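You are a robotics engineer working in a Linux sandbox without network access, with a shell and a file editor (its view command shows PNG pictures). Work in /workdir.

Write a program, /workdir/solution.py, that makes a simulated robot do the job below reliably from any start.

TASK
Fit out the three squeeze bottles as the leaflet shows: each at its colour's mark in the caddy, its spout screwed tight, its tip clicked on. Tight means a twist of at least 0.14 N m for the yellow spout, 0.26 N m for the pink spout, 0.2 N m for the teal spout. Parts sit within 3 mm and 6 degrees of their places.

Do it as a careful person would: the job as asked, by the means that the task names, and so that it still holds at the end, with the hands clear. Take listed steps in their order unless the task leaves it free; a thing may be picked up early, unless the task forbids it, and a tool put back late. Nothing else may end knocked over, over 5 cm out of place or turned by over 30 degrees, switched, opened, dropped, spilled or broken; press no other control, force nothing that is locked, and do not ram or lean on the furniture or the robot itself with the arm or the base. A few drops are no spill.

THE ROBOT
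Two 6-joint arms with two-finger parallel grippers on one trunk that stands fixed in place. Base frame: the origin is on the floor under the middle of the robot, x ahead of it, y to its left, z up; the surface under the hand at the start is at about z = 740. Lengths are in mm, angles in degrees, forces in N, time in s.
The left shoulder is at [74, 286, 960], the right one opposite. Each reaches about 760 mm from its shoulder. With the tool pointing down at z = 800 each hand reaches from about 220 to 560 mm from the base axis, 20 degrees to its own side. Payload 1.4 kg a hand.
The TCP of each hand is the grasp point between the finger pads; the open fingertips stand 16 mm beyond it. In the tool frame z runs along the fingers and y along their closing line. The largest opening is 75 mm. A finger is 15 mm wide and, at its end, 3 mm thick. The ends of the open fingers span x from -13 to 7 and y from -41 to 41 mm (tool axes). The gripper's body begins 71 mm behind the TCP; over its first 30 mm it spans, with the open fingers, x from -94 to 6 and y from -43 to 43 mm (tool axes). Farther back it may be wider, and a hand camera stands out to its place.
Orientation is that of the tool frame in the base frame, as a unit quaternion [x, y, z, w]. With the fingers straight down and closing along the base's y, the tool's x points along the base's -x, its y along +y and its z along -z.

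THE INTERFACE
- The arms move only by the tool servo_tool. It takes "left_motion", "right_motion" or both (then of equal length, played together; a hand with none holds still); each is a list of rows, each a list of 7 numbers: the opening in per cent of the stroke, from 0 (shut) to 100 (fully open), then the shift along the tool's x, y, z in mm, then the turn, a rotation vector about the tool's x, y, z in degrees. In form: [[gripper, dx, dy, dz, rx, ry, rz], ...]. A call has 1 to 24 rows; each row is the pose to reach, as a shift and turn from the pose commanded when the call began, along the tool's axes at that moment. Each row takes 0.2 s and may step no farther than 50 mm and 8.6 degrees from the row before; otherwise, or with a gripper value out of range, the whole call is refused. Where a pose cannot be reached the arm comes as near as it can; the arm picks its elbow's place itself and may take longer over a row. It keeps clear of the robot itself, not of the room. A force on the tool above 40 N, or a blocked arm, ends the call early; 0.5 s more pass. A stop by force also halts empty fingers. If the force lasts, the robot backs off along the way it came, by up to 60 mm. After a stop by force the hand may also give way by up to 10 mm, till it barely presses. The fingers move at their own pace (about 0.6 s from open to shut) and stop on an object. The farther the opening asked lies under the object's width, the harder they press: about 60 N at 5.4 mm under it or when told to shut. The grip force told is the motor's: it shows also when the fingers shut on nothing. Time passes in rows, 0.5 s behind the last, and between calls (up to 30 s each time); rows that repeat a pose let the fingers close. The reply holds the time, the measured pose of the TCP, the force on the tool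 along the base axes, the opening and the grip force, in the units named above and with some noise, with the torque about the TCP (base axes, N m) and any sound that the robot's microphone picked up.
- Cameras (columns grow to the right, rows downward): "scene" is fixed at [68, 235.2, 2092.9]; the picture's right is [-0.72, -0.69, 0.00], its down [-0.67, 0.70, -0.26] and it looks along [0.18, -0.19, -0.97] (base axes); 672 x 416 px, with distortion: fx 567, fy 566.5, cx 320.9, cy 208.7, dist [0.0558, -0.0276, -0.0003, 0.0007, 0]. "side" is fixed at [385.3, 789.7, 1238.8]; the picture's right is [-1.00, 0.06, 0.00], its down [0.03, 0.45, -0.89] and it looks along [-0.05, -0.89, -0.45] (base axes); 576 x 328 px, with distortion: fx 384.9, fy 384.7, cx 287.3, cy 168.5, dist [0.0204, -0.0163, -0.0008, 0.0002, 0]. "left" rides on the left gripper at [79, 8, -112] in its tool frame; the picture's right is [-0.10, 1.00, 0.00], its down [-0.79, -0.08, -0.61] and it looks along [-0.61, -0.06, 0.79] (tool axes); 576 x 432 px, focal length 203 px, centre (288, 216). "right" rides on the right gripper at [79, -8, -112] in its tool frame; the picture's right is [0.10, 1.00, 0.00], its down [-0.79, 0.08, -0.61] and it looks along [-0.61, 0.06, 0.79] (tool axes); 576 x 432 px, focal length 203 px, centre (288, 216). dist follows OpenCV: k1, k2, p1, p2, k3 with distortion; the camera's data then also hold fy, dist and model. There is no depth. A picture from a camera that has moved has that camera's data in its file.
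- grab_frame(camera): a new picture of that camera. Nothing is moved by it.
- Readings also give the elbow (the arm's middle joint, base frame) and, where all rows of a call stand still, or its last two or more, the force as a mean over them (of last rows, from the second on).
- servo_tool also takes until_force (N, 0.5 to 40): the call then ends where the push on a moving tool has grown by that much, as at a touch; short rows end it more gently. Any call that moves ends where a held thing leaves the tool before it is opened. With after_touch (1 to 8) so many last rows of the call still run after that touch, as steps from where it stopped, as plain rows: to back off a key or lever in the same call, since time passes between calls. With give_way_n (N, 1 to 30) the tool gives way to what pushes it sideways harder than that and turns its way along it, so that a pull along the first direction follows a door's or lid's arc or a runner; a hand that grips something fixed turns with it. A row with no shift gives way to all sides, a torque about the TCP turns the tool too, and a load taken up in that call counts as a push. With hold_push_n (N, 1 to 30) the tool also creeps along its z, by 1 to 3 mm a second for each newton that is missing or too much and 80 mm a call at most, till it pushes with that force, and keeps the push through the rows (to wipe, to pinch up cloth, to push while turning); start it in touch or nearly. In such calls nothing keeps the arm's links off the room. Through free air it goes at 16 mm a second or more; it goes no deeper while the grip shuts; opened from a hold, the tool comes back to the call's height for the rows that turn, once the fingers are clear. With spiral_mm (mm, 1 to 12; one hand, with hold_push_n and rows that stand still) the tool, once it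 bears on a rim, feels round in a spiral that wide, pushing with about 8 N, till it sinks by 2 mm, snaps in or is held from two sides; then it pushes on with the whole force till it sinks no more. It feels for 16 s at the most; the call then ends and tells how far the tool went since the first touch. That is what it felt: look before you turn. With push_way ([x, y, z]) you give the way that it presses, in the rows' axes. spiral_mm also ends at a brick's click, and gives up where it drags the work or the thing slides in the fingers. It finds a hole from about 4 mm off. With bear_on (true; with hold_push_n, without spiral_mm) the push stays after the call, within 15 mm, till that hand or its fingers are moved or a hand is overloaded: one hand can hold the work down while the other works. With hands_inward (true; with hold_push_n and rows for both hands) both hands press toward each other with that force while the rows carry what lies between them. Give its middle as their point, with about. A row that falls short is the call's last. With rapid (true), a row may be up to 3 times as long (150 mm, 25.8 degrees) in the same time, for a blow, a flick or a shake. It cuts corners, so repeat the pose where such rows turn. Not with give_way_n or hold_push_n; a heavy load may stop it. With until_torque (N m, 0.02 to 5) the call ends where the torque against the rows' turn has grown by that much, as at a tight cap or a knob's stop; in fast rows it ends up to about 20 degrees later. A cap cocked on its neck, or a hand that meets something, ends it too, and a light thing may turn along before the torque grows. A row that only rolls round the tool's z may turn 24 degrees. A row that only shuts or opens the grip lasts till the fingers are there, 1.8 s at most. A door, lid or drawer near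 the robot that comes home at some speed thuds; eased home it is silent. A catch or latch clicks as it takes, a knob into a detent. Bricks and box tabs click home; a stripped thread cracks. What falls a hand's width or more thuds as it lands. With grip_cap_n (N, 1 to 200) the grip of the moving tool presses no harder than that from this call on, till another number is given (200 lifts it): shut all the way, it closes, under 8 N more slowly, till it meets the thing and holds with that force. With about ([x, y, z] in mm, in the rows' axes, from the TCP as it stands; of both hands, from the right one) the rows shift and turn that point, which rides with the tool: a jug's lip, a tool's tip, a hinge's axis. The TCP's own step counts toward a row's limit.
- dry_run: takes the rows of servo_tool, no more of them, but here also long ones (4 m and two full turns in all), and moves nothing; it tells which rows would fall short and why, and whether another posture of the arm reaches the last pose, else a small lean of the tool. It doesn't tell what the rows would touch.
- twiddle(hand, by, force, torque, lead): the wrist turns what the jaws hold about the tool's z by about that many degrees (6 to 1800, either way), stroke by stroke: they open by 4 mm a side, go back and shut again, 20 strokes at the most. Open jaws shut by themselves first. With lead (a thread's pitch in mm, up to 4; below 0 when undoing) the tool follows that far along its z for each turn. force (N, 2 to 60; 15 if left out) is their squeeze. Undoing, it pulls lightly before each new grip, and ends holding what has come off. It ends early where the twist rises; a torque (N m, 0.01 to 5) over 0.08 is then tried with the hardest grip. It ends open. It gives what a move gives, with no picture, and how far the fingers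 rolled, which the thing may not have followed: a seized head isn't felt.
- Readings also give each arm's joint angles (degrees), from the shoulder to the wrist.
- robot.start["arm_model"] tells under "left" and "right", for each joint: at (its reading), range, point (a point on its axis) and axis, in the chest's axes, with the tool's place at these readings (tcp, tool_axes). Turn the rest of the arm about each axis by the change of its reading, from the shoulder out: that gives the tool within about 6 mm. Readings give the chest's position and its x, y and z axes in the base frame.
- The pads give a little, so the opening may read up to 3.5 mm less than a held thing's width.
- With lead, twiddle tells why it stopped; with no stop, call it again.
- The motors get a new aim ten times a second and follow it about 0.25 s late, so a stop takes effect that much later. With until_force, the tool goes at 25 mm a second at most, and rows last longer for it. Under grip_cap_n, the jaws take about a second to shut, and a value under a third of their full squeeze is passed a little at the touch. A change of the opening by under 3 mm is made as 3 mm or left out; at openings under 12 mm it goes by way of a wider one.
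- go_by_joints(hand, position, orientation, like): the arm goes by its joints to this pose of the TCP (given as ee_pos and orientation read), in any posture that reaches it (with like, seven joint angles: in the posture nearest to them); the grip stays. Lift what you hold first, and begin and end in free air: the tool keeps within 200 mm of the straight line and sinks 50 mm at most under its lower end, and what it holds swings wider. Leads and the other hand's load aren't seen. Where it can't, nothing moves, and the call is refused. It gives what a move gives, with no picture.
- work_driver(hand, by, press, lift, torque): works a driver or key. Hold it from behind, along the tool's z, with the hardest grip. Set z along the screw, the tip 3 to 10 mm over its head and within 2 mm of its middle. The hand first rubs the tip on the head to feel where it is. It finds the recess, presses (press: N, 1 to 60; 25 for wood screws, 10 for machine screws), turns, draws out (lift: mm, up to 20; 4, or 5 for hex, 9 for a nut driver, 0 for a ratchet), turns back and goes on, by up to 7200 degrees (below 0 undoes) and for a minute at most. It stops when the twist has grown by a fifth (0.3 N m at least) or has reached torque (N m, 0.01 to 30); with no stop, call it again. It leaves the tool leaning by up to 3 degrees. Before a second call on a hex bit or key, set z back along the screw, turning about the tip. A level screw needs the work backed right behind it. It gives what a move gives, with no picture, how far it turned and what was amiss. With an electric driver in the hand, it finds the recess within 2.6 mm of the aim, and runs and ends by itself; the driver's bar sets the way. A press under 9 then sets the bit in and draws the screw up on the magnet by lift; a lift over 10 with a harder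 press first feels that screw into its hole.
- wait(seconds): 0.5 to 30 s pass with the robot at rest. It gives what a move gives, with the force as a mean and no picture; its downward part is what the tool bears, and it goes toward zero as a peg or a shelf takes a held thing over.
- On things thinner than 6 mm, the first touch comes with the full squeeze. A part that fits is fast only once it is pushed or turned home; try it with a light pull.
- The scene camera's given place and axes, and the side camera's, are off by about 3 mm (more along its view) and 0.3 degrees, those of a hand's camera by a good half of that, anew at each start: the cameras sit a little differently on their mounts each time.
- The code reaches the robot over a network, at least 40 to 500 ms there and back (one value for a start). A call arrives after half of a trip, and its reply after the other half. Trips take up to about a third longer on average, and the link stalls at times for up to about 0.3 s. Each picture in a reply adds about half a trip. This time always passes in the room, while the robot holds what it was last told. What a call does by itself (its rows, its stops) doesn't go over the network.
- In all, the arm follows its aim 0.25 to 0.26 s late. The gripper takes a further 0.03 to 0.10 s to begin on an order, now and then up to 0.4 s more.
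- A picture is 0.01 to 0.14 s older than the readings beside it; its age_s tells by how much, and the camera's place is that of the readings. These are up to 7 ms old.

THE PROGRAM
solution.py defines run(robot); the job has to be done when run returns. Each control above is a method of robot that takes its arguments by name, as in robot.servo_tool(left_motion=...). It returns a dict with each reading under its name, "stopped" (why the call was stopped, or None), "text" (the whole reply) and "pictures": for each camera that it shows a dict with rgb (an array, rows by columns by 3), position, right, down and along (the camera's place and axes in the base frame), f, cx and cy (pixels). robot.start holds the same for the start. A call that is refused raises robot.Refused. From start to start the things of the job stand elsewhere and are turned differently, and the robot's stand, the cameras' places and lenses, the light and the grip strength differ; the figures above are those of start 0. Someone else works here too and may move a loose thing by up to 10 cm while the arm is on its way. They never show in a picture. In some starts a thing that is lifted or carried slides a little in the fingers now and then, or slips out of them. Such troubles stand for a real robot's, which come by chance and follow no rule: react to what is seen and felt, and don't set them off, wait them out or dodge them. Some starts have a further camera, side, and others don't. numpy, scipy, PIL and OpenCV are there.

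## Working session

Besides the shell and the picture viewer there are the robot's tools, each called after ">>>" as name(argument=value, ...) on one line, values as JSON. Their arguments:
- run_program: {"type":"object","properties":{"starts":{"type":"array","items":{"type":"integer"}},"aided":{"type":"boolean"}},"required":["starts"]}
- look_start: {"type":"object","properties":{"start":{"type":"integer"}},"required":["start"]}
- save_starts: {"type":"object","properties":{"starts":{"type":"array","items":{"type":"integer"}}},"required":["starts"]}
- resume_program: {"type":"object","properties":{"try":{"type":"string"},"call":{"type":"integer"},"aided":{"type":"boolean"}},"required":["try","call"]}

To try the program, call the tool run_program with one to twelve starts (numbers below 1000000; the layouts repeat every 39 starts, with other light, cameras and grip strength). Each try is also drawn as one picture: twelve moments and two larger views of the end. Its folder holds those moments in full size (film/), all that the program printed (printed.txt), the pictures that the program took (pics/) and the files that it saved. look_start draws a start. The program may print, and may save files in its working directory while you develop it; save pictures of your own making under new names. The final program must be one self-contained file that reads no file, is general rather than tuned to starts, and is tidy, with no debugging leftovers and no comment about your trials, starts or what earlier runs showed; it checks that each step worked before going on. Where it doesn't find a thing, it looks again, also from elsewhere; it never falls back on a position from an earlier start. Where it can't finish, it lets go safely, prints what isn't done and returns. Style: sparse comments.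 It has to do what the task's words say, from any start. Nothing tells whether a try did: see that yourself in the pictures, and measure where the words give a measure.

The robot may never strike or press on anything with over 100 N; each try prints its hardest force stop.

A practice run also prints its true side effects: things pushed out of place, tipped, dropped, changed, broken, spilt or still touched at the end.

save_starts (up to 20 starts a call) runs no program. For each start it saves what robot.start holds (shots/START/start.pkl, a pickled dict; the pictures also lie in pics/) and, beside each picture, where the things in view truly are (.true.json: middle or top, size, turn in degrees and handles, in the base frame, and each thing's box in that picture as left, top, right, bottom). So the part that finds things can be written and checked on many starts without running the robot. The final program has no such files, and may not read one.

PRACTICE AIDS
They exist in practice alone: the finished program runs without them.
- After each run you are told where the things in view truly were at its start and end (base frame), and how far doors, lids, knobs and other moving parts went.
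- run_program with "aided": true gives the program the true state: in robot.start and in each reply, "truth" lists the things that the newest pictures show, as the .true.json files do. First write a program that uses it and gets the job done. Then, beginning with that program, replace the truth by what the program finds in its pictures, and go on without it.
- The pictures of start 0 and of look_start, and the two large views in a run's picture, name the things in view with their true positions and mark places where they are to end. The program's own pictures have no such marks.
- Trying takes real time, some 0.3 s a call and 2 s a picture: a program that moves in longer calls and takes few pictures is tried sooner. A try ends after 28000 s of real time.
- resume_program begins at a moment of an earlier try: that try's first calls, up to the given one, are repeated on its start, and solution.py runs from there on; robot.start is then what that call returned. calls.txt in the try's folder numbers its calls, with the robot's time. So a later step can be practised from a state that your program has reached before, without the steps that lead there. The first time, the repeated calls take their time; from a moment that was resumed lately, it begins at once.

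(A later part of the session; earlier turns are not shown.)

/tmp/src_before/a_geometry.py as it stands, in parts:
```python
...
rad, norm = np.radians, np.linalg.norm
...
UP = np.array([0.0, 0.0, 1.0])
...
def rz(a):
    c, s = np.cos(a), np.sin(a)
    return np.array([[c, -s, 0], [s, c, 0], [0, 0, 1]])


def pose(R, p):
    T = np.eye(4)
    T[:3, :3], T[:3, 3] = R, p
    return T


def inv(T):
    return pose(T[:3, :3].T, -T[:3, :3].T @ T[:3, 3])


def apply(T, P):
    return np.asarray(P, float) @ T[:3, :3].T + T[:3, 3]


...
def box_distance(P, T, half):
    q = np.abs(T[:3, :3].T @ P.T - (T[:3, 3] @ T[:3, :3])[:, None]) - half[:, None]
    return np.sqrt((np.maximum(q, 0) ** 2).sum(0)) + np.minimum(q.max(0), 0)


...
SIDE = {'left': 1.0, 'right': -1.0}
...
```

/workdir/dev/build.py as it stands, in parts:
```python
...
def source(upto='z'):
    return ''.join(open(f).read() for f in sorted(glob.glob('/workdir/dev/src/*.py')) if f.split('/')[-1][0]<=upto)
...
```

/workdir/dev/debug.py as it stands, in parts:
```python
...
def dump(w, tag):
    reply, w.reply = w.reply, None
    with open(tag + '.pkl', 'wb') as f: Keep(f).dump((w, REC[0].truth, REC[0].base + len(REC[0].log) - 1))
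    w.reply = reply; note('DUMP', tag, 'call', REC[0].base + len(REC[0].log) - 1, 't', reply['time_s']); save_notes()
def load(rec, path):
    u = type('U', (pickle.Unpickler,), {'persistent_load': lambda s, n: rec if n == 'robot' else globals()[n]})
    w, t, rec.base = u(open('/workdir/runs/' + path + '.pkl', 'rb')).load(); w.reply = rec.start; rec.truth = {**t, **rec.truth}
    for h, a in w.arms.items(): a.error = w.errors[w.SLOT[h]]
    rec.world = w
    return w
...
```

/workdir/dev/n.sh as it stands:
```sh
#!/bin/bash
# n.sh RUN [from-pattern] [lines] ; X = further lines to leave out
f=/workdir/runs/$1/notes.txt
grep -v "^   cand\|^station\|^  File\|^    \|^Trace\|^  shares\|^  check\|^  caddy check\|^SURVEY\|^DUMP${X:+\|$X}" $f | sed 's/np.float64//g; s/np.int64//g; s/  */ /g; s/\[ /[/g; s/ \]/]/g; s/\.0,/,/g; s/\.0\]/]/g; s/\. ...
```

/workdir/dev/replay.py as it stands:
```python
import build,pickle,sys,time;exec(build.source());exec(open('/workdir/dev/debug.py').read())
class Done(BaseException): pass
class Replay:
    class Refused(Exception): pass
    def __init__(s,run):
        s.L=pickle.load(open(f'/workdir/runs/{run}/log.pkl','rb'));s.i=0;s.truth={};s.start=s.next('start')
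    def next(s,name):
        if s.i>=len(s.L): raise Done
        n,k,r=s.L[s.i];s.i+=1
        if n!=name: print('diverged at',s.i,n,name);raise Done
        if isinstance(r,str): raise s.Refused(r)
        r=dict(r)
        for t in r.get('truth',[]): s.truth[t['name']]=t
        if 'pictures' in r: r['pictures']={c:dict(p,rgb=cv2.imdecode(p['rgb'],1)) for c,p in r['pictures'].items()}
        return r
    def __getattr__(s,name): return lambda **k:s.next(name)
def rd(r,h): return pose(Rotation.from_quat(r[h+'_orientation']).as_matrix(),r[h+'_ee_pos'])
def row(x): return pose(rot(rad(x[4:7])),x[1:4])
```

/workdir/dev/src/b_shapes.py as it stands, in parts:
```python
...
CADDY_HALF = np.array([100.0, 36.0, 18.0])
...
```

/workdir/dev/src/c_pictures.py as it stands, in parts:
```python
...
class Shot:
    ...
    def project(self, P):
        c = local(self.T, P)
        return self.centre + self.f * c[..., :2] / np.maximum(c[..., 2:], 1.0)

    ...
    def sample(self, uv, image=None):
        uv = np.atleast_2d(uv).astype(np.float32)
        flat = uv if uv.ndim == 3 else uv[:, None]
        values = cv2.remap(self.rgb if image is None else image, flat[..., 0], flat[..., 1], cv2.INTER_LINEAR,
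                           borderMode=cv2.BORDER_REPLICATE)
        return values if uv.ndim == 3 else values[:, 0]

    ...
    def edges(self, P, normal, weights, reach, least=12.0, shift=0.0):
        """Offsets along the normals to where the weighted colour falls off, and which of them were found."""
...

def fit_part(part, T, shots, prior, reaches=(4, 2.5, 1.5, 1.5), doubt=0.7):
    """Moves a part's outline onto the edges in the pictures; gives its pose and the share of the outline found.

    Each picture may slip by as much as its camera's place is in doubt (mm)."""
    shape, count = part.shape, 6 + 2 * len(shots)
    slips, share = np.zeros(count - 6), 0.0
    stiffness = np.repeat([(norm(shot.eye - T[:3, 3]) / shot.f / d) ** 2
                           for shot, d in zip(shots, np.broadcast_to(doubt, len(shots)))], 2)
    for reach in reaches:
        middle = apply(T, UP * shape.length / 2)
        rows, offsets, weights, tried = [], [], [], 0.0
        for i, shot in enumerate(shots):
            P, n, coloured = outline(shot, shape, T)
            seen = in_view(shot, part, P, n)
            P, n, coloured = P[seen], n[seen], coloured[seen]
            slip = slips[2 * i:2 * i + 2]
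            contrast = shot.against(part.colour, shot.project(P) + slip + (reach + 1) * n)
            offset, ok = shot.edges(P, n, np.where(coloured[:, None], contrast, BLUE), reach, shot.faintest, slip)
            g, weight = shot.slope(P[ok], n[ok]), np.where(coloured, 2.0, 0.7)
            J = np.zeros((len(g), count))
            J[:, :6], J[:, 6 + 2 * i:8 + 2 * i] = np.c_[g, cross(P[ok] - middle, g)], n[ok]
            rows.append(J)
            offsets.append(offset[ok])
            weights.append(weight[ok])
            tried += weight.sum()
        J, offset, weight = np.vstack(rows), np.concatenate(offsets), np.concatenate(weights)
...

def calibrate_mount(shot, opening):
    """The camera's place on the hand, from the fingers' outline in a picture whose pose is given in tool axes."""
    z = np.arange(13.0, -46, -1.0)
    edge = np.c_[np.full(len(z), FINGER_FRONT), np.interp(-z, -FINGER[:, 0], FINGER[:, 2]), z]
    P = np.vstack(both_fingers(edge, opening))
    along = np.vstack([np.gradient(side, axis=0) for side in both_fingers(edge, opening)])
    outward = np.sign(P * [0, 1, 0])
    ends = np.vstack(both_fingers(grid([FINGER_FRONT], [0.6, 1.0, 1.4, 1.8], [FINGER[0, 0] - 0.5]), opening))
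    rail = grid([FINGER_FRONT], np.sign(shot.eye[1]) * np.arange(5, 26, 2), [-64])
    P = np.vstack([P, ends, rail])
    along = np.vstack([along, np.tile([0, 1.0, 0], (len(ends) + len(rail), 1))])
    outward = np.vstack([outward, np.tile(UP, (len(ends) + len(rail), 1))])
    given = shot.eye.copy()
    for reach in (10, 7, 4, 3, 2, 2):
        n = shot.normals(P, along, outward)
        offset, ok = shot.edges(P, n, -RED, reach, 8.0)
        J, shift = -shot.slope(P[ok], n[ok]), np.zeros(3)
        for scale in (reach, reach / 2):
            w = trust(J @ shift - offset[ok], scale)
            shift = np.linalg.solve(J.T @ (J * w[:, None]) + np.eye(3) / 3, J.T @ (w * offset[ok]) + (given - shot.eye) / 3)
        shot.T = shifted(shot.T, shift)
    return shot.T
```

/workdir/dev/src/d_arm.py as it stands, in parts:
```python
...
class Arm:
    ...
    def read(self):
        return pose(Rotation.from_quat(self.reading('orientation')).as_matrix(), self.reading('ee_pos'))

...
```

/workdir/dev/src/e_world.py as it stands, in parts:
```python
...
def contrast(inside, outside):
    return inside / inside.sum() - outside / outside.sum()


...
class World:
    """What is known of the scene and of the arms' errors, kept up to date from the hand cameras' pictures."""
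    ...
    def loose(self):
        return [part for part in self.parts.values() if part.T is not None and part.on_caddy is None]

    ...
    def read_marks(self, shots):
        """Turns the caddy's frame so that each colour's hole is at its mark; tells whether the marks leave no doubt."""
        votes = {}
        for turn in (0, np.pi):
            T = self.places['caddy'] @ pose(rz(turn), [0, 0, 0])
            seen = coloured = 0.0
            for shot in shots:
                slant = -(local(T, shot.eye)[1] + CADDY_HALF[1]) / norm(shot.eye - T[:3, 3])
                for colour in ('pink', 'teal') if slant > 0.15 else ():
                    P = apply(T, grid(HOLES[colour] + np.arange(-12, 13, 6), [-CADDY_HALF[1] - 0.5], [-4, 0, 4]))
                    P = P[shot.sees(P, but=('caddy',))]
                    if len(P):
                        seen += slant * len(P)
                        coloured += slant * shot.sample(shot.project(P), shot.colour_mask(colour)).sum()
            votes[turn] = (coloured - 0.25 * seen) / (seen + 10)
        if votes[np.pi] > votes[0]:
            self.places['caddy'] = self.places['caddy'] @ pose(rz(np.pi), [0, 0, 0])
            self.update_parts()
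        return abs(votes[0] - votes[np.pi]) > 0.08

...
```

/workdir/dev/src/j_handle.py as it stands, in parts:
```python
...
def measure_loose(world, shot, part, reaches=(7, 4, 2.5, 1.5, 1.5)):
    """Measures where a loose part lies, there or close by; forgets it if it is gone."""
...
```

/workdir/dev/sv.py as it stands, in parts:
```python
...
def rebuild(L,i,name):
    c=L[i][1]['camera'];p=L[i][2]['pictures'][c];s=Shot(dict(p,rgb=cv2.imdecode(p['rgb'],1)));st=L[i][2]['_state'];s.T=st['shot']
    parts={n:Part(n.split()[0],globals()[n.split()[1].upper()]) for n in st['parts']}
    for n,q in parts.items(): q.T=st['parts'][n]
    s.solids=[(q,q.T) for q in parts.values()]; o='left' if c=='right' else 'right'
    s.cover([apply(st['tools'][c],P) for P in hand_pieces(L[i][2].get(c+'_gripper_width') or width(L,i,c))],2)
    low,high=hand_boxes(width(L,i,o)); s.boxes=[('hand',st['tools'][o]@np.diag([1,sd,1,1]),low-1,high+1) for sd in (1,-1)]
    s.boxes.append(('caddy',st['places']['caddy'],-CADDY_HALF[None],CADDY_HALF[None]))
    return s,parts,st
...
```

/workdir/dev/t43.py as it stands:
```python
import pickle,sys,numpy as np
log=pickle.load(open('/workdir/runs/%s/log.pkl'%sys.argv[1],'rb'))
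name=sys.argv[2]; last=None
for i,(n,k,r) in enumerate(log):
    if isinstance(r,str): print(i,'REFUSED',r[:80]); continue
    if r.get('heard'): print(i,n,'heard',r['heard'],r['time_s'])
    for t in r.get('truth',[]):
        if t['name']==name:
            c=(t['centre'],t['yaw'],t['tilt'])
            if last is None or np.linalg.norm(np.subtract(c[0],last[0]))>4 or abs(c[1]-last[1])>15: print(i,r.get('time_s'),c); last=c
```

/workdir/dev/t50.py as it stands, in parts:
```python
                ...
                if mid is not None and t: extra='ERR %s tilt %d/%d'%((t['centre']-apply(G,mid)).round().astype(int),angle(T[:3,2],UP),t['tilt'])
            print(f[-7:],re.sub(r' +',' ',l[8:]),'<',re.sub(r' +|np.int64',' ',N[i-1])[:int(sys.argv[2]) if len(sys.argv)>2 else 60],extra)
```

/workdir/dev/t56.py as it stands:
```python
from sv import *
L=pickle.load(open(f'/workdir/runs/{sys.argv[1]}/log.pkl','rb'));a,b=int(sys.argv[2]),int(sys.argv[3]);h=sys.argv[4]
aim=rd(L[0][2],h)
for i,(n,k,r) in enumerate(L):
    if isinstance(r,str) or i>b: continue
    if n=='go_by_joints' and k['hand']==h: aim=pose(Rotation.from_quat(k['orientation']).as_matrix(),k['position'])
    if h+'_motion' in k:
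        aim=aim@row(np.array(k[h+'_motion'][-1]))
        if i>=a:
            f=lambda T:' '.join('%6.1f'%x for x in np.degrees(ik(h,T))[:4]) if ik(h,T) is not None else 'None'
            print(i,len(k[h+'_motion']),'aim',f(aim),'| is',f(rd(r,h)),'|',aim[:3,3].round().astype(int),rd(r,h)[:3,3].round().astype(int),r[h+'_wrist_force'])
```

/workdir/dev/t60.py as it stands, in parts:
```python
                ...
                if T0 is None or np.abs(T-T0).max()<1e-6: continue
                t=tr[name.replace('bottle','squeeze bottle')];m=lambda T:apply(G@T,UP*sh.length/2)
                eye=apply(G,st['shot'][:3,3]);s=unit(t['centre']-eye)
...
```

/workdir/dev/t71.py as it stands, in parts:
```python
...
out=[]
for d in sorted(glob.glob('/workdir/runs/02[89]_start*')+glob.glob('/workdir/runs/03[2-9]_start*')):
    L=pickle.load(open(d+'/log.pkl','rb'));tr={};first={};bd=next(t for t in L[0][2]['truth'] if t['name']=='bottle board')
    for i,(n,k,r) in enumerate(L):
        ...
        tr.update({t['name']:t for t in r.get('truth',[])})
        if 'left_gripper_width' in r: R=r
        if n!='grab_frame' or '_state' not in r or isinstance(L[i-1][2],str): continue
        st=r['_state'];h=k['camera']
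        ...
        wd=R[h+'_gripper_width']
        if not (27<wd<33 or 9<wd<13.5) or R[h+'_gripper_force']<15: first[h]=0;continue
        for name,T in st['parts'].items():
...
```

```bash
cd /workdir/dev && for v in "a 0.5 2" "b 0.3 2" "c 0.75 2"; do set -- $v; cat > v$1.py <<EOF
import inspect
_src=build.source();_s=_src[_src.index('def fit_part'):_src.index('def calibrate_mount')]
_s=_s.replace("            offset, ok = shot.edges(P, n, np.where(","""            if len(P):
                uv = shot.project(P) + slip
                contrast[shot.sample(uv - $3 * n).sum(1) < $2 * shot.sample(uv + (reach + 1) * n).sum(1)] = -1 / 3
            offset, ok = shot.edges(P, n, np.where(""")
exec(_s)
EOF
done; (python t72.py va.py > /tmp/a.txt & python t72.py vb.py > /tmp/b.txt; wait); python t72.py vc.py > /tmp/c.txt; paste /tmp/a.txt <(cut -c28- /tmp/b.txt) <(cut -c28- /tmp/c.txt) | sed 's/after//; s/  */ /g'
```

```text
yellow spout top 18 [0.4 1. 1.3 2.2] [1.2 1.7 1.9 2. ]	 [0.5 1. 1.7 2.8] [1.1 1.7 1.9 2. ]	 [0.5 0.9 1. 1.1] [1.2 1.6 1.9 1.9]
yellow spout side 94 [0.9 1.5 3.5 8.1] [2.4 3.8 5.5 7.9]	 [0.9 1.4 3.6 8. ] [2.4 3.8 5.6 7.4]	 [ 1. 2. 3.2 19.2] [2.5 3.9 5.5 7.8]
pink spout top 24 [0.3 1. 1.5 1.7] [1.3 1.8 3.6 4.5]	 [0.6 1.1 2.4 3.6] [1.4 1.8 3.9 4.1]	 [0.5 0.9 1.5 1.8] [1.3 2.1 3.6 4.4]
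pink spout side 80 [0.7 1.4 2.7 3. ] [1.8 2.7 5.4 7.5]	 [0.8 1.4 2.6 6.5] [1.8 2.8 5.3 7.5]	 [0.7 1.5 2.6 5.8] [1.8 2.8 5.4 7.5]
teal spout top 22 [ 0.7 1. 6. 13.3] [ 1.7 2.5 8.5 10.8]	 [ 1.1 2.9 5.3 15. ] [ 1.7 2.4 8.7 10.8]	 [ 0.7 1. 6.2 20.3] [ 1.8 2.5 9.8 10.8]
teal spout side 83 [0.7 2.1 4.7 7.9] [ 2.1 3.9 10.9 13. ]	 [0.9 2.1 5.1 7.9] [ 2.2 4.1 10.4 13.2]	 [ 0.7 1.8 5. 15.8] [ 2. 4.1 10.4 13.2]
yellow tip top 30 [0.8 1.2 1.7 2.1] [1.8 2.8 5.8 6.7]	 [0.8 1.3 2.2 2.8] [1.9 2.8 5.8 6.7]	 [0.8 1.4 1.9 2.1] [1.7 2.8 5.8 6.7]
yellow tip side 102 [ 1.1 2. 3. 11.9] [ 2.4 3.6 5.6 10. ]	 [ 1.1 2. 3. 11.8] [ 2.3 3.6 5.6 10. ]	 [ 1.1 2. 3.5 12.6] [ 2.3 3.6 5.6 10. ]
pink tip side 119 [0.9 1.6 2.7 3.3] [2.4 3.3 4.9 6.6]	 [0.9 2. 2.7 3.4] [2.4 3.3 4.7 6.5]	 [0.9 1.7 2.5 3.4] [2.4 3.3 4.9 6.6]
teal tip side 140 [ 0.9 1.8 2.7 33.5] [ 2.5 4. 5.6 10.3]	 [ 1. 1.9 2.9 33.6] [ 2.5 4. 5.6 10.3]	 [ 1. 1.8 3.1 34.8] [2.5 4. 5.7 9. ]
```

```bash
cd /workdir/dev && cat > t73.py <<'EOF'
"""cache of loose and fitted shots"""
from sv import *
import glob
out=[]
for d in sorted(glob.glob('/workdir/runs/029_start*')+glob.glob('/workdir/runs/03[2-9]_start*')):
    L=pickle.load(open(d+'/log.pkl','rb'));tr={};bd=next(t for t in L[0][2]['truth'] if t['name']=='bottle board')
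    for i,(n,k,r) in enumerate(L):
        if isinstance(r,str): continue
        tr.update({t['name']:t for t in r.get('truth',[])})
        if 'left_gripper_width' in r: R=r
        if n!='grab_frame' or '_state' not in r or isinstance(L[i-1][2],str) or '_state' not in L[i-1][2]: continue
        st=r['_state'];h=k['camera'];s0=L[i-1][2]['_state']
        if h not in SIDE or max(R[x+'_gripper_force'] for x in SIDE)>8 or st['places']['caddy'] is None or st['places']['leaflet'] is None: continue
        ch=[nm for nm,T in s0['parts'].items() if T[2,3]<800 and (nm not in st['parts'] or np.abs(st['parts'][nm]-T).max()>1e-6) and box_distance(T[None,:3,3],st['places']['caddy'],CADDY_HALF)[0]>0]
        if len(ch)!=1: continue
        name=ch[0];tn=name.replace('bottle','squeeze bottle')
        if tn not in [t['name'] for t in r.get('truth',[])]: continue
        B=st['places']['board'];G=pose(rz(rad(bd['yaw'])),bd['centre']);G=G if G[:3,0]@B[:3,0]>0 else G@pose(rz(np.pi),[0,0,0]);G=G@inv(B)
        st=dict(st,parts={**st['parts'],name:s0['parts'][name]})
        out.append(dict(run=d.split('/')[-1],i=i,name=name,L=[(n,k,{'pictures':r['pictures'],'_state':st,**{x+'_gripper_width':R[x+'_gripper_width'] for x in SIDE}})],true=tr[tn],F=G,h=h))
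pickle.dump(out,open('/tmp/loose.pkl','wb'));print(len(out))
EOF
python t73.py; cat > t74.py <<'EOF'
"""variants of measure_loose: t74.py patchfile"""
from sv import *
import sv,replay,types
C=pickle.load(open('/tmp/loose.pkl','rb'))
if len(sys.argv)>1: exec(open(sys.argv[1]).read(),replay.__dict__)
res=[]
for c in C:
    s,parts,st=rebuild(c['L'],0,c['name']);p=parts[c['name']];s.boxes=s.boxes[2:]
    w=World.__new__(World);w.places=st['places'];w.parts=parts;T0=p.T
    e=lambda T:norm(apply(c['F']@T,UP*p.shape.length/2)-c['true']['centre'])
    try: replay.measure_loose(w,s,p);res.append((c['run'],c['i'],c['name'],e(T0),e(p.T),p.tilt-c['true']['tilt']))
    except Trouble: res.append((c['run'],c['i'],c['name'],e(T0),-1,0))
pickle.dump(res,open('/tmp/lres_%s.pkl'%(sys.argv[1:] or ['base'])[0],'wb'))
for sh in 'bottle','spout','tip':
  for col in 'yellow','pink','teal':
      r=np.array([x[3:] for x in res if x[2]==col+' '+sh]);ok=r[:,1]>=0
      q=lambda e:np.percentile(abs(e),[50,80,95,100]).round(1)
      print('%-6s %-6s %3d'%(col,sh,len(r)),q(r[ok,1]),'lost near',(~ok&(r[:,0]<12)).sum(),'far',(~ok&(r[:,0]>=12)).sum())
EOF
(python t74.py > /tmp/a.txt & python t74.py va.py > /tmp/b.txt; wait); paste /tmp/a.txt <(cut -c18- /tmp/b.txt) | sed 's/  */ /g'
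```

```text
972
yellow bottle 56 [1. 1.8 2.4 4.1] lost near 0 far 0	 [1. 1.8 2.5 3.3] lost near 0 far 0
pink bottle 73 [ 1.8 2.9 4.6 10.6] lost near 1 far 0	 [ 1.7 3. 4.7 10.6] lost near 1 far 0
teal bottle 62 [1. 1.8 2.8 4.1] lost near 0 far 0	 [1.1 2.1 3. 4.1] lost near 0 far 0
yellow spout 103 [ 1.8 3.5 5.1 11.8] lost near 0 far 1	 [ 1.8 3.5 5.1 11.8] lost near 0 far 1
pink spout 88 [ 1.2 2.1 3.9 13.2] lost near 0 far 2	 [ 1.2 2. 3.8 13.2] lost near 0 far 2
teal spout 113 [ 1.8 3.5 10.3 14.2] lost near 2 far 0	 [ 1.7 2.8 10. 15. ] lost near 2 far 1
yellow tip 164 [1.1 1.7 2.5 7.3] lost near 1 far 1	 [1.1 1.7 2.5 7.4] lost near 1 far 1
pink tip 138 [1.3 1.9 2.9 5. ] lost near 0 far 0	 [1.3 1.8 2.8 4.8] lost near 0 far 0
teal tip 175 [1.7 2.5 3.7 6.7] lost near 2 far 2	 [1.2 2. 3.1 6.6] lost near 2 far 2
```

```bash
cd /workdir/dev && python - <<'EOF'
import pickle
a=pickle.load(open('/tmp/lres_base.pkl','rb'));b=pickle.load(open('/tmp/lres_va.py.pkl','rb'))
for x,y in zip(a,b):
    if y[4]>6 or y[4]<0 : print(x[0],x[1],x[2],'before %.1f base %.1f new %.1f'%(x[3],x[4],y[4]))
EOF
```

```text
029_start55 279 teal spout before 10.5 base 10.5 new 10.5
029_start55 281 teal spout before 9.9 base 9.9 new 9.9
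029_start56 688 teal tip before 1.7 base -1.0 new -1.0
029_start56 712 teal tip before 1.9 base -1.0 new -1.0
029_start58 37 yellow tip before 6.1 base 6.2 new 6.2
029_start58 39 yellow tip before 7.4 base 7.3 new 7.3
029_start58 199 pink spout before 91.5 base -1.0 new -1.0
029_start58 340 teal spout before 10.1 base 10.1 new 10.1
029_start58 342 teal spout before 9.7 base 9.7 new 9.7
029_start61 180 pink bottle before 6.3 base 7.2 new 7.2
029_start62 30 yellow tip before 0.4 base -1.0 new -1.0
029_start62 306 teal spout before 10.1 base 10.1 new 10.1
029_start62 308 teal spout before 10.5 base 10.6 new 10.5
029_start62 528 teal spout before 5.9 base 11.6 new 7.7
029_start62 530 teal spout before 11.6 base 12.8 new 15.0
029_start62 532 teal spout before 14.6 base 14.2 new 14.4
029_start66 49 yellow tip before 15.4 base -1.0 new -1.0
029_start66 812 yellow tip before 9.6 base 1.4 new 7.4
029_start66 881 teal tip before 17.5 base -1.0 new -1.0
029_start66 904 teal tip before 14.4 base -1.0 new -1.0
029_start68 568 teal spout before 6.3 base -1.0 new -1.0
032_start108 254 yellow spout before 25.6 base -1.0 new -1.0
032_start108 357 teal spout before 9.6 base 9.6 new 9.6
032_start109 93 pink bottle before 10.5 base 10.6 new 10.6
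032_start109 96 pink bottle before 10.6 base -1.0 new -1.0
032_start110 322 teal spout before 19.3 base 7.7 new 8.0
032_start110 324 teal spout before 7.7 base -1.0 new -1.0
032_start111 67 teal tip before 9.9 base 6.7 new 6.6
032_start112 215 pink spout before 82.4 base -1.0 new -1.0
032_start112 258 pink spout before 19.8 base 13.2 new 13.2
032_start114 49 yellow spout before 12.1 base 11.8 new 11.8
032_start116 364 teal spout before 14.0 base 14.0 new -1.0
032_start81 289 yellow spout before 10.0 base 10.0 new 10.0
032_start85 288 yellow spout before 10.2 base 10.1 new 10.2
```

```bash
cd /workdir/dev && cat ed.py; X="^ *under\|^caddy foll\|^ *depth" W=190 ./n.sh 032_start85 "" 400 | grep -n "TROUBLE" ; X="^ *under\|^caddy foll\|^ *depth" W=190 ./n.sh 032_start85 "" 400 | grep -B9 -A2 "TROUBLE the left arm"; python t56.py 032_start85 26 34 left | cut -c1-170
```

```text
def sub(p,a,b):
    p=p if '/' in p else '/workdir/dev/src/'+p
    s=open(p).read(); assert s.count(a)>=1,(p,a); open(p,'w').write(s.replace(a,b))
def between(p,a,b,new):
    """Replaces from the start of a up to (not including) b."""
    p=p if '/' in p else '/workdir/dev/src/'+p
    s=open(p).read(); i=s.index(a); j=s.index(b,i+1) if b else len(s); open(p,'w').write(s[:i]+new+s[j:])
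7:TROUBLE the left arm was stopped call 33 line
226:TROUBLE the grip missed the tspout call 552 spin_on
loose ptip 0.61 0.93 0.82 [0.5 0.4 -0.4] 0.00
end ptip 0 0.5616357 0.5616357 179.99 snap59.png
MOVE ptip via left -156 [-2.5 0 12.5] [246 156 757] l23 > [355 453 759] l-36 cost 8.63 call 27 true [248, 151, 749] y-154 t180
loose ptip 0.84 0.89 0.86 [0 -1.3 -0] 0.01
loose ptip 0.77 0.76 0.78 [-0.1 0.4 -0] 0.00
STOPPED stopped in row 5 (left hand): the force on the tool passed its limit at 40 N (the readings are from after the stop); the commanded pose is now the measured one []
TROUBLE the left arm was stopped call 33 line
MOVE ptip via left 168 [2.5 0 12.5] [247 154 759] l-12 > [265 -25 767] l47 cost 11.20 call 60 true [248, 151, 749] y-154 t180
loose ptip 0.56 0.93 0.84 [0.2 0.3 -0.2] 0.02
27 24 aim  -31.0    1.3   65.8  -84.6 | is  -30.8    0.3   65.3  -83.9 | [235 171 781] [240 171 786] [-0.4, 0.5, 1.1]
28 3 aim  -31.0    1.3   65.8  -84.6 | is  -30.9    0.3   65.3  -83.9 | [235 171 781] [239 171 786] [0.1, -0.7, 1.2]
30 6 aim  -32.6    7.4   63.7  -90.9 | is  -32.0    6.8   64.4  -89.9 | [252 159 770] [246 162 770] [-1.0, 1.5, 1.2]
32 4 aim  -33.5    6.6   64.2  -89.9 | is  -33.0    6.7   64.4  -90.0 | [246 161 770] [245 162 769] [0.0, 0.5, 0.0]
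33 6 aim  -33.9   11.9   65.4  -95.5 | is  -33.3   10.4   64.9  -93.3 | [239 157 752] [242 161 757] [-1.0, 0.8, 3.1]
```

```bash
cd /workdir/dev && X="^ *under\|^caddy foll\|^ *depth\|^ *twist" W=190 ./n.sh 032_start85 "MOVE tspout last" 26; python t43.py 032_start85 "teal spout" | sed -n '1,200p' | awk '$1>300 && $1<560' | cut -c1-120 | tail -12
```

```text
MOVE tspout last right -64 [0 0 8.5] [435 -56 772] l26 > [320 50 866] l-64 cost 3.72 call 326 true [441, -58, 765] y20 t90
loose tspout 0.40 0.84 0.92 [0.8 -1.7 -0.1] 2.02
loose tspout 0.46 0.81 0.91 [-0.4 0.8 -0] 0.30
gripped tspout 1.50 30.40 56.9
held tspout 0.99 0.99 [0.2 0 0.1] [0 -0.5 0]
lookouts 6.23 ((1.7866666666666666), 240) ((1.7335766423357666), 315) [225, 240, 255, 270, 285, 300, 315, 330, 345] [328 120 932] l51 [259 106 890] l34
held tspout 1.02 1.02 [0.3 0.1 0.2] [-0.1 0.8 -0.2]
 over 0.33 [1.9 -4.6 4.1] 1.94 tilt 15.00 [-7 17.7 123.7] true [305, 75, 897] y-71 t15 true [319, 60, 820] y-136 t4 call 350
 off 18.92 3.22 1.43
held tspout 0.95 0.95 [2.7 -0.3 1.9] [-0.1 1.1 -0.2]
 over 0.32 [0.4 0.7 -2.4] 2.55 tilt 16.33 [-8.3 10.3 115.2] true [311, 61, 890] y-71 t16 true [319, 56, 818] y-136 t6 call 361
 off 10.61 0.89 0.80
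held tspout 0.98 0.98 [0.5 0.3 0.3] [-0.1 1.4 -0.1]
 over 0.32 [0.3 -0.4 -1.3] 2.25 tilt 15.58 [6.7 5.4 114.3] true [320, 55, 890] y-71 t16 true [321, 52, 819] y-136 t12 call 367
 off 8.15 1.83 0.59
 hooked 6.49 [-5 4.7] true [308, 53, 889] y-70 t12 true [314, 51, 817] y-137 t7
 swept 7.21 [1.2 0.1] true [313, 50, 889] y-71 t12 true [316, 47, 815] y-137 t11
 dipped 15.79 [2.7 2.3]
held tspout 0.99 0.99 [0.2 0 0.2] [-0.1 -1 -0.3]
 over 0.32 [-1.8 2.7 -2.7] 1.87 tilt 2.82 [4 11.2 111] true [321, 48, 889] y-70 t3 true [319, 48, 816] y-136 t11 call 379
put tspout slant 16 left 14.50 [4 11.2] true [321, 48, 889] y-70 t3 true [319, 48, 816] y-136 t11
pulled [2.7 0.5] true [317, 46, 815] y-133 t11 true [321, 48, 898] y-70 t2
fitted tbottle 0.41 0.08 [0.6 -5.5 -0]
caddy shifted [0.6 -5.5 -0]
fitted tspout 0.08 0.17 [-0.7 1 0]
left tspout 0.17 true [267, 132, 765] y-9 t90
stroke right 8 99.16 110.00
342 713.8 ([316.0, 62.0, 895.0], -70.0, 3)
343 715.9 ([307.0, 74.0, 897.0], -71.0, 15)
350 735.7 ([310.0, 62.0, 890.0], -71.0, 16)
361 754.9 ([319.0, 55.0, 890.0], -71.0, 16)
367 766.9 ([313.0, 52.0, 890.0], -71.0, 16)
372 775.0 ([309.0, 53.0, 889.0], -70.0, 13)
374 778.7 ([313.0, 50.0, 889.0], -71.0, 12)
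376 783.6 ([321.0, 48.0, 889.0], -70.0, 3)
379 787.2 ([321.0, 48.0, 898.0], -70.0, 2)
382 790.0 ([320.0, 48.0, 892.0], -70.0, 3)
383 791.1 ([280.0, 129.0, 765.0], -12.0, 93)
384 793.9 ([267.0, 132.0, 765.0], -9.0, 90)
```

```bash
cd /workdir/dev && python t43.py 032_start85 "teal squeeze bottle" | cut -c1-100 | head -40; X="^ *under\|^caddy foll\|^ *depth\|^ *twist" W=190 ./n.sh 032_start85 "MOVE tbottle last" 16
```

```text
0 0.0 ([290.0, 303.0, 801.0], -15.0, 0)
204 443.0 ([292.0, 303.0, 829.0], -15.0, 0)
206 449.7 ([320.0, 83.0, 850.0], -124.0, 2)
207 451.4 ([316.0, 55.0, 850.0], -134.0, 2)
209 454.0 ([317.0, 57.0, 843.0], -134.0, 1)
214 461.1 ([317.0, 60.0, 834.0], -135.0, 1)
215 462.8 ([317.0, 61.0, 827.0], -135.0, 1)
216 465.2 ([317.0, 61.0, 820.0], -135.0, 1)
350 735.7 ([319.0, 57.0, 818.0], -136.0, 6)
361 754.9 ([321.0, 53.0, 819.0], -136.0, 12)
367 766.9 ([317.0, 52.0, 818.0], -137.0, 7)
374 778.7 ([316.0, 47.0, 815.0], -137.0, 11)
399 831.9 ([312.0, 44.0, 809.0], -132.0, 0)
606 1277.4 ([317.0, 43.0, 810.0], -131.0, 1)
642 1354.2 ([317.0, 41.0, 809.0], -148.0, 1)
659 1394.0 ([316.0, 41.0, 809.0], -177.0, 0)
898 servo_tool heard snap 1832.1
910 servo_tool heard snap 1850.2
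927 servo_tool heard snap 1875.8
MOVE tbottle last left -20 [0 0 4] [293 301 819] l-20 > [312 51 827] l-20 cost 1.55 call 198 true [290, 303, 801] y-15 t0
loose tbottle 0.75 0.50 0.00 [0.4 2.2 -0.2] 0.06
loose tbottle 0.58 0.50 0.00 [-0.2 0.2 0.1] 0.13
gripped tbottle 0.78 42.20 21.3
held tbottle 0.36 0.36 [-0.6 -0.2 -0.4] [-0.4 0.1 -0.1]
held tbottle 0.43 0.43 [-0 -0.3 -0] [-0.4 0 -0.1]
 off 7.01 0.98 0.35
held tbottle 0.38 0.38 [-0.1 -0.4 -0.1] [-0.2 -0.2 -0.1]
 off 1.32 0.42 0.08
 dipped 11.71 [0.1 -0.1]
put tbottle slant 0 left 11.71 [0.1 -0.1] true [317, 61, 820] y-135 t1 true [441, -58, 765] y20 t90
fitted tbottle 0.27 0.50 [0.9 0.7 -0]
left tbottle 0.50 true [320, 61, 820] y-135 t4
MOVE pspout last left -72 [0 0 11.5] [256 -103 776] l21 > [371 89 867] l-71 cost 5.19 call 221 true [256, -97, 765] y39 t90
loose pspout 0.50 0.89 0.92 [0.4 0.2 -0.2] 0.04
loose pspout 0.54 0.85 0.92 [-0.1 0.6 -0.1] 0.11
gripped pspout 0.51 30.70 57.1
```

```bash
cd /workdir/dev && python t43.py 032_start85 "bottle caddy" | cut -c1-100 | head -24; X="^ *under\|^caddy foll\|^ *depth\|^ *twist\|^loose\|^held" W=190 ./n.sh 032_start85 "MOVE ptip via left 168" 40 | head -44; for t in pink yellow teal; do python t43.py 032_start85 "$t tip" | awk '$1<420' | cut -c1-80 | tail -4; done
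```

```text
0 0.0 ([390.0, 85.0, 767.0], -95.0, 0)
132 310.6 ([385.0, 88.0, 789.0], -97.0, 10)
133 313.9 ([373.0, 80.0, 791.0], -157.0, 9)
135 316.4 ([370.0, 80.0, 774.0], -157.0, 11)
214 461.1 ([373.0, 85.0, 773.0], -157.0, 4)
350 735.7 ([372.0, 81.0, 773.0], -159.0, 6)
374 778.7 ([371.0, 77.0, 773.0], -159.0, 11)
399 831.9 ([368.0, 71.0, 767.0], -155.0, 0)
606 1277.4 ([372.0, 70.0, 767.0], -153.0, 0)
898 servo_tool heard snap 1832.1
910 servo_tool heard snap 1850.2
927 servo_tool heard snap 1875.8
MOVE ptip via left 168 [2.5 0 12.5] [247 154 759] l-12 > [265 -25 767] l47 cost 11.20 call 60 true [248, 151, 749] y-154 t180
SHIFTED ptip
end ytip 18.90 0.06852722 -0.06852722 89.96 snap81.png
MOVE ytip via left 96 [-2.5 0 12.5] [302 56 767] l5 > [311 151 767] l6 cost 6.45 call 69 true [306, 58, 755] y75 t90
gripped ytip 1.63 12.10 22.3
end ytip 0 0.40205765 0.47058487 90.10 snap87.png
down ytip 1.98 749.73 89.82
end ttip 18.90 -0.039190292 0.019595146 84.37 snap92.png
end ttip 0 0.06262255 0.08221769 89.95 snap94.png
MOVE ttip via left -90 [0 0 11] [266 127 766] l0 > [368 404 757] l0 cost 5.15 call 99 true [270, 126, 755] y31 t90
gripped ttip 0.95 12.10 26.9
end ttip 18.90 -0.26157618 0.21300578 90.12 snap100.png
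down ttip 3.00 743.21 90.62
caddy gripped 0.77 21.70
caddy down [370.8 71.6 776.6] [-1.1 0.8 0.2]
caddy moved {'board': ((68), (86)), 'caddy': ((93), (226))} [1.3 6.3 0] 1.32
MOVE pbottle last left 0 [0 0 4] [477 335 819] l0 > [371 76 827] l0 cost 1.01 call 141 true [474, 341, 801] y69 t0
gripped pbottle 0.77 42.20 20.5
 off 6.29 0.03 0.41
 off 2.55 0.07 0.33
 dipped 6.04 [-1.1 1.3]
put pbottle slant 0 left 6.04 [-1.1 1.3] true [373, 83, 817] y30 t2 true [256, -97, 765] y39 t90
fitted pbottle 0.18 0.89 [1.7 -0.7 0]
left pbottle 0.65 true [375, 83, 816] y30 t4
MOVE ybottle last left 0 [0 0 4] [438 236 819] l0 > [428 101 827] l0 cost 1.01 call 167 true [437, 242, 801] y164 t0
gripped ybottle 2.17 41.90 21.7
 off 8.30 0.10 1.55
 off 2.72 0.16 0.22
 dipped 3.30 [-1.7 0.4]
put ybottle slant 0 left 3.30 [-1.7 0.4] true [430, 109, 812] y147 t2 true [319, -194, 756] y141 t90
fitted ybottle 0.26 0.90 [3.2 -0 0]
left ybottle 0.90 true [432, 108, 812] y148 t4
MOVE tbottle last left -20 [0 0 4] [293 301 819] l-20 > [312 51 827] l-20 cost 1.55 call 198 true [290, 303, 801] y-15 t0
gripped tbottle 0.78 42.20 21.3
 off 7.01 0.98 0.35
 off 1.32 0.42 0.08
 dipped 11.71 [0.1 -0.1]
put tbottle slant 0 left 11.71 [0.1 -0.1] true [317, 61, 820] y-135 t1 true [441, -58, 765] y20 t90
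fitted tbottle 0.27 0.50 [0.9 0.7 -0]
left tbottle 0.50 true [320, 61, 820] y-135 t4
MOVE pspout last left -72 [0 0 11.5] [256 -103 776] l21 > [371 89 867] l-71 cost 5.19 call 221 true [256, -97, 765] y39 t90
0 0.0 ([248.0, 151.0, 749.0], -154.0, 180)
63 155.9 ([253.0, 150.0, 750.0], -152.0, 156)
65 162.5 ([248.0, 151.0, 749.0], -155.0, 180)
138 321.5 ([292.0, 83.0, 755.0], -30.0, 89)
284 594.3 ([289.0, 86.0, 755.0], -32.0, 89)
373 777.0 ([286.0, 85.0, 755.0], -48.0, 92)
399 831.9 ([274.0, 90.0, 755.0], 144.0, 90)
0 0.0 ([270.0, 126.0, 755.0], 31.0, 90)
111 270.4 ([271.0, 125.0, 783.0], 31.0, 89)
113 277.0 ([370.0, 409.0, 767.0], 119.0, 89)
116 281.1 ([365.0, 408.0, 746.0], 117.0, 89)
```

```bash
cd /workdir/dev && python - <<'EOF'
import pickle
L=pickle.load(open('/workdir/runs/032_start85/log.pkl','rb'))
print([(i,t['centre']) for i,(n,k,r) in enumerate(L[:145]) if n=='grab_frame' and i>60 for t in r.get('truth',[]) if t['name']=='pink tip'])
EOF
grep -h "caddy down\|caddy moved" ../runs/03*/notes.txt ../runs/029*/notes.txt | sed 's/np.int64//g' | paste - - | awk '{$1=$1};1' | cut -c1-150; cat src/g_survey.py
```

```text
[(62, [248.0, 151.0, 749.0]), (64, [253.0, 150.0, 750.0]), (68, [248.0, 151.0, 749.0]), (72, [248.0, 151.0, 749.0]), (74, [248.0, 151.0, 749.0]), (83, [248.0, 151.0, 749.0]), (85, [248.0, 151.0, 749.0]), (92, [248.0, 151.0, 749.0]), (94, [248.0, 151.0, 749.0]), (98, [248.0, 151.0, 749.0]), (102, [248.0, 151.0, 749.0]), (104, [248.0, 151.0, 749.0]), (112, [248.0, 151.0, 749.0]), (115, [248.0, 151.0, 749.0]), (122, [248.0, 151.0, 749.0]), (124, [248.0, 151.0, 749.0]), (126, [248.0, 151.0, 749.0]), (134, [248.0, 151.0, 749.0]), (140, [248.0, 151.0, 749.0]), (142, [248.0, 151.0, 749.0]), (144, [248.0, 151.0, 749.0])]
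caddy down [439.8 -13. 767.2] [-4. -2.8 -0.7] caddy moved {'board': ((66), (67)), 'caddy': ((131), (220))} [ 0.2 -2.3 -0. ] 0.05
caddy down [371.6 57.1 771.9] [-0.2 -0.2 -0.2] caddy moved {'board': ((139), (152)), 'caddy': ((136), (199))} [ 0.8 1.2 -0. ] -0.89
caddy down [369.2 -70.7 773.9] [-1.3 -1.4 -1.2] caddy moved {'board': ((94), (108)), 'caddy': ((139), (226))} [-0.8 -1.1 0. ] -0.20
caddy down [410.2 84.7 774.3] [-2.3 1.4 0.3] caddy moved {'board': ((62), (71)), 'caddy': ((131), (226))} [-3. 3.1 0. ] -0.87
caddy down [488. -24.7 775.6] [ 0.2 -0.1 1.4] caddy moved {'board': ((55), (63)), 'caddy': ((130), (234))} [-2.9 -0.7 -0. ] -4.29
caddy down [486.6 -12.6 767.3] [-5.5 -2.5 -1.6] caddy moved {'board': ((118), (129)), 'caddy': ((130), (202))} [-4. -0.9 -0. ] -0.84
caddy down [399.3 40.9 774.5] [-1.1 0.8 -0.9] caddy moved {'board': ((60), (66)), 'caddy': ((130), (226))} [0.3 1.6 0. ] -0.82
caddy down [433.4 -15.1 768. ] [ 0.1 -0.2 0.6] caddy moved {'board': ((48), (52)), 'caddy': ((127), (221))} [-5.5 -7.1 0. ] -1.11
caddy down [406. -36.9 767. ] [-0.9 0.6 1.6] caddy moved {'board': ((116), (121)), 'caddy': ((124), (203))} [-5.7 3.7 -0. ] -1.30
caddy down [430.1 41.2 769.6] [-1.8 1.1 0.9] caddy moved {'board': ((94), (105)), 'caddy': ((131), (221))} [-1.7 0.1 -0. ] 3.11
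caddy down [453.2 83.5 769.6] [ 1.5 -0.6 1.5] caddy moved {'board': ((94), (105)), 'caddy': ((132), (225))} [ 0.8 -1.4 -0. ] 3.89
caddy down [448.1 25.3 766.1] [-2.3 2.7 -1.9] caddy moved {'board': ((109), (121)), 'caddy': ((116), (201))} [-3.1 -0.4 -0. ] 4.44
caddy down [370.8 71.6 776.6] [-1.1 0.8 0.2] caddy moved {'board': ((68), (86)), 'caddy': ((93), (226))} [1.3 6.3 0. ] 1.32
caddy down [401.7 55.8 775.1] [ 2.1 -0.5 2.1] caddy moved {'board': ((69), (77)), 'caddy': ((139), (226))} [1.1 2.5 0. ] -0.11
caddy down [433.3 -14.5 771.9] [ 0.4 0.2 -2.2] caddy moved {'board': ((108), (122)), 'caddy': ((130), (199))} [ 4.2 -3.1 -0. ] -3.86
caddy down [379.5 84.3 773.9] [-1.9 1.6 -0.2] caddy moved {'board': ((48), (58)), 'caddy': ((143), (225))} [1.4 1.1 0. ] -0.84
caddy down [452.8 -85.4 769.2] [-2.3 -0.3 0.7] caddy moved {'board': ((113), (114)), 'caddy': ((107), (222))} [ 2.9 -0.5 -0. ] -2.60
caddy down [399.4 9.1 773.3] [-2.8 0.9 0.3] caddy moved {'board': ((70), (87)), 'caddy': ((120), (224))} [-1.4 -0.1 0. ] -0.83
caddy down [413.5 -11.3 771.4] [-0.5 0.1 0.3] caddy moved {'board': ((58), (69)), 'caddy': ((119), (222))} [ 1.4 -2.7 -0. ] -0.05
caddy down [381.6 55.7 776.4] [-0.6 1.3 0.5] caddy moved {'board': ((87), (116)), 'caddy': ((143), (228))} [-2.2 4. 0. ] 0.14
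caddy down [401.6 41. 774.7] [-1.9 0.3 0.4] caddy moved {'board': ((69), (83)), 'caddy': ((142), (224))} [2.7 2.6 0. ] 0.50
caddy down [441.7 -38.5 773.9] [-1.8 -1.7 -1.1] caddy moved {'board': ((41), (51)), 'caddy': ((121), (225))} [0.5 0.3 0. ] -0.10
caddy down [371.6 26.6 774.3] [-3.4 2.7 -0.1] caddy moved {'board': ((74), (91)), 'caddy': ((146), (225))} [-0.2 1.5 0. ] -0.29
caddy down [ 372.2 -102.2 775.7] [-2.8 -0.8 0.2] caddy moved {'board': ((56), (75)), 'caddy': ((120), (225))} [-0.6 -3.1 0. ] -0.38
caddy down [412.4 27.1 772.2] [-0.8 -0.9 -0.8] caddy moved {'board': ((130), (134)), 'caddy': ((88), (202))} [3. 3.1 0. ] 3.59


# ---------------------------------------------------------------- looking round

# The left hand's lookouts as x, y, z, heading and lean; the right hand's are their mirror images.
LOOKOUTS = [(270, 110, 975, -10, -5), (290, 340, 985, 15, 0), (400, 340, 965, 5, 15), (400, 230, 955, -50, 10),
            (385, 110, 960, -5, 20)]
FURTHER_LOOKOUTS = [(320, 200, 950, -90, 0), (330, 380, 950, 70, 0), (440, 160, 960, 30, 20), (250, 260, 940, 0, -10),
                    (400, 30, 975, -45, 30)]


def look_round(world, lookouts):
    shots = []
    for arm in sorted(world.arms.values(), key=lambda arm: abs(arm.tool()[1, 3])):
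        side = SIDE[arm.hand]
        if arm.engaged:
            continue
        world.other(arm).park()
        for x, y, z, heading, lean in lookouts:
            a = arm.solve(pose(attitude(heading * side, lean), [x, y * side, z]))
            if leeway(a) > 1 and world.gap(arm, a) > 20 and arm.travel(a):
                shots.append(world.snap(arm))
    return shots


def find_furniture(world, shots):
    world.find_board(shots)
    for shot in shots + shots:
        world.locate(shot)
    world.find_leaflet(shots)


def fit_caddy(world, shots):
    """Moves the caddy onto the edges near it; gives the share of its outline that they show."""
    for shot in shots + shots:
        world.locate(shot, reach=8)
    found, seen = np.sum([shot.found['caddy'] for shot in shots], 0)
    note('  caddy check', found, seen)
    return found / (seen + 1)


def find_caddy(world, shots):
    """Finds the caddy anew, unless the pictures show it about where it was."""
    share, kept = -1.0, None
    if world.places['caddy'] is not None:
        before = world.remember()
        world.loosen('caddy', 5, 4)
        share, kept = fit_caddy(world, shots), world.remember()
        if share > 0.35:
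            return
        world.restore(before)
    world.find_caddy(shots)
    if fit_caddy(world, shots) < share + 0.1:
        return world.restore(kept)
    world.station, world.marks_read = None, False
    world.level_caddy()


def confirmed(shots, part, T):
    """How much of a part at T shows its colour; 0.5 where the pictures hardly show that place."""
    _, probed, coloured = np.sum([showing(shot, part, T) for shot in shots], 0)
    return (coloured + 3) / (probed + 6)


def check_parts(world, shots):
    """Forgets the parts that are not where they were, and notes those that have come into their places."""
    for part in world.parts.values():
        if part.T is not None and part.on_caddy is None:
            part.T, _ = fit_part(part, part.T, shots, world.resting(part, part.T, 3, world.rest_tilt(part, part.T)), (3, 2, 1.5))
        if part.T is not None: note('  check', part, confirmed(shots, part, part.T))
        if part.T is not None and (confirmed(shots, part, part.T) < 0.35 or part.on_caddy is not None and not supported(world, part)):
            part.forget()
        if part.T is None and supported(world, part):
            T = max(seat_of(world, part), home_of(world, part), key=lambda T: confirmed(shots, part, T))
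            note('  check seat', part, confirmed(shots, part, T))
            if confirmed(shots, part, T) > 0.65:
                world.fix(part, T)
        for shot in shots:
            world.note_solids(shot)


def survey(world):
    """Looks round till everything is found."""
    shots = [world.snap(arm) for arm in world.arms.values()]
    for lookouts, least in (LOOKOUTS, 0.48), (FURTHER_LOOKOUTS, 0.36):
        shots += look_round(world, lookouts)
        if world.places['board'] is None:
            find_furniture(world, shots)
        find_caddy(world, shots)
        for shot in shots:
            world.locate(shot, reach=4)
        world.marks_read = world.marks_read or world.read_marks(shots)
        check_parts(world, shots)
        find_parts(world, shots, least)
        missing = [str(part) for part in world.parts.values() if part.T is None] + ['caddy\'s marks'] * (not world.marks_read)
        note('SURVEY', missing, compare(world, REC[0]) if REC[0] and REC[0].truth else '')
        if not missing:
            return
    print('Not found:', ', '.join(missing))
```

```bash
cd /workdir/dev && python - <<'EOF'
import pickle
L=pickle.load(open('/workdir/runs/032_start85/log.pkl','rb'))
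print([(i,[int(x) for x in t['centre']]) for i,(n,k,r) in enumerate(L[:145]) if n=='grab_frame' and i>80 for t in r.get('truth',[]) if t['name']=='yellow tip'])
EOF
grep -n "CADDY_HALF\b.*=\|HOLE_DEPTH.*=" src/b_shapes.py | head -3; sed -n '1,18p;66,160p' src/b_shapes.py
```

```text
[(83, [307, 57, 781]), (85, [312, 153, 779]), (92, [310, 158, 755]), (94, [310, 158, 755]), (98, [310, 158, 755]), (102, [292, 83, 755]), (104, [292, 83, 755]), (112, [292, 83, 755]), (115, [292, 83, 755]), (122, [292, 83, 755]), (124, [292, 83, 755]), (126, [292, 83, 755]), (134, [292, 83, 755]), (140, [292, 83, 755]), (142, [292, 83, 755]), (144, [292, 83, 755])]
8:CADDY_HALF = np.array([100.0, 36.0, 18.0])
9:HOLE_RADIUS, HOLE_DEPTH = 22.5, 28.0


# ---------------------------------------------------------------- shapes of the things

TABLE, BOARD_TOP = 740.0, 749.0
SAFE_STRIP = 165.0  # how far before the board's middle things are safely on the table
BOARD_HALF = np.array([280.0, 100.0, 4.5])
CADDY_HALF = np.array([100.0, 36.0, 18.0])
HOLE_RADIUS, HOLE_DEPTH = 22.5, 28.0
HOLES = {'pink': 0.0, 'yellow': -62.0, 'teal': 62.0}
TWIST = {'pink': 0.26, 'yellow': 0.14, 'teal': 0.2}
SHEET, SHEET_HALF = pose(rx(rad(61.1)), [0, 63, 132.5]), np.array([210.0, 151.0, 2.0])
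STAND, STAND_HALF = pose(np.eye(3), [-138, 0, 770]), np.array([316.0, 441.0, 96.0])
TRUNK, TRUNK_HALF = pose(np.eye(3), [0, 0, 1100]), np.array([70.0, 200.0, 250.0])
SHOULDERS, SHOULDERS_HALF = pose(np.eye(3), [20, 0, 940]), np.array([100.0, 360.0, 90.0])
LABEL, SPOUT_BORE = (40.3, 69.8), 14.0


# The fingers, as rows of (z, rear edge x, thickness); their front edge is straight.
FINGER = np.array([(15.5, -3, 2.5), (12, -6, 3.5), (5, -13, 4.3), (-10, -27, 7.3), (-25, -42, 12.6),
                   (-40, -63, 19), (-46, -78, 21.4), (-51, -92, 24), (-62, -92, 24)])
FINGER_FRONT = 6.5
PAD = ((-7.5, 0, 0), (7.5, 3, 16))
FINGERTIP_ALLOWANCE = 3.5
HAND_BOXES = [((-94, -45, -88), (7, 45, -62)), ((-75, -31, -200), (-13, 31, -88))]


def finger_points(heights, step):
    """Points on the finger of the tool's +y side, with the jaws shut."""
    rows = []
    for z in heights:
        rear, thick = (np.interp(-z, -FINGER[:, 0], FINGER[:, i]) for i in (1, 2))
        rows.append(grid(np.linspace(rear, FINGER_FRONT, int((FINGER_FRONT - rear) / step) + 2), [0, thick], [z]))
    return np.vstack(rows)


def both_fingers(P, opening):
    P = P + [0, opening / 2, 0]
    return [P, P * [1, -1, 1]]


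FINGER_CLOUD = np.vstack([box_points(*PAD, 6), finger_points([5, 0], 7), finger_points([-7, -15, -24, -33, -42, -51, -62], 14)])
FINGER_PIECES = [finger_points(z, 200) for z in ([15.5, 12, 5, -10], [-10, -25, -40], [-40, -51, -62])]
HAND_CLOUD = {hand: np.vstack([box_points(*b, 22) for b in HAND_BOXES]
                              + [box_points((72, 8 * s - 13, -136), (98, 8 * s + 13, -109), 14),
                                 box_points((-13, 8 * s - 12, -140), (72, 8 * s + 12, -118), 25)])
              for hand, s in SIDE.items()}


def hand_points(hand, opening):
    return np.concatenate(both_fingers(FINGER_CLOUD, opening) + [HAND_CLOUD[hand]])


def hand_boxes(opening):
    """The low and the high corners of boxes that cover the hand's body, its camera and the finger of the +y side."""
    boxes = HAND_BOXES + [((-13, -21, -140), (98, 21, -109))]
    boxes += [((rear, opening / 2, z), (FINGER_FRONT, opening / 2 + thick, top))
              for top, (z, rear, thick) in zip(FINGER[:-1, 0], FINGER[1:])]
    return np.transpose(boxes, (1, 0, 2))


def hand_distance(P, opening):
    """Distance from the hand, for points in its tool's axes."""
    low, high = hand_boxes(opening).transpose(0, 2, 1)[..., None]
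    Q = np.array([P[:, 0], np.abs(P[:, 1]), P[:, 2]])[:, None]
    q = np.maximum(low - Q, Q - high)
    return (np.sqrt((np.maximum(q, 0) ** 2).sum(0)) + np.minimum(q.max(0), 0)).min(0)


def hand_pieces(opening):
    """Convex pieces that make up a hand."""
    return [side for piece in FINGER_PIECES for side in both_fingers(piece, opening)] + [box_points(*b, 20) for b in HAND_BOXES]


BALL_RADII = np.array([48.0] * 6 + [42.0] * 4 + [40.0, 42.0])


def arm_balls(hand, a):
    """Centres and radii of balls that cover the arm's links."""
    (_, shoulder, elbow, wrist, knuckle, _), axes, _ = chain(hand, a)
    steps = np.arange(5)[:, None]
    return np.concatenate([shoulder + (elbow - shoulder) * steps / 4, elbow + (wrist - elbow) * (steps + 1) / 5,
                           [knuckle, knuckle + 60 * axes[4]]]), BALL_RADII


class Part:
    def __init__(self, colour, shape):
        self.colour, self.shape = colour, shape
        self.moves, self.failed = 0, []
        self.forget()

    def forget(self):
        self.T = self.on_caddy = None
        self.ends_known, self.evidence = self.shape is not TIP, 0.0
        self.turn, self.snapped, self.done = 0.0, False, False

    def __str__(self):
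        return f'{self.colour} {self.shape.name}'.strip()

    def point(self, h):
        return self.T[:3, 3] + h * self.T[:3, 2]

    @property
    def middle(self):
        return self.point(self.shape.length / 2)

    @property
    def axis(self):
        return self.T[:3, 2]

    @property
    def tilt(self):
        return angle(self.axis, UP)
```

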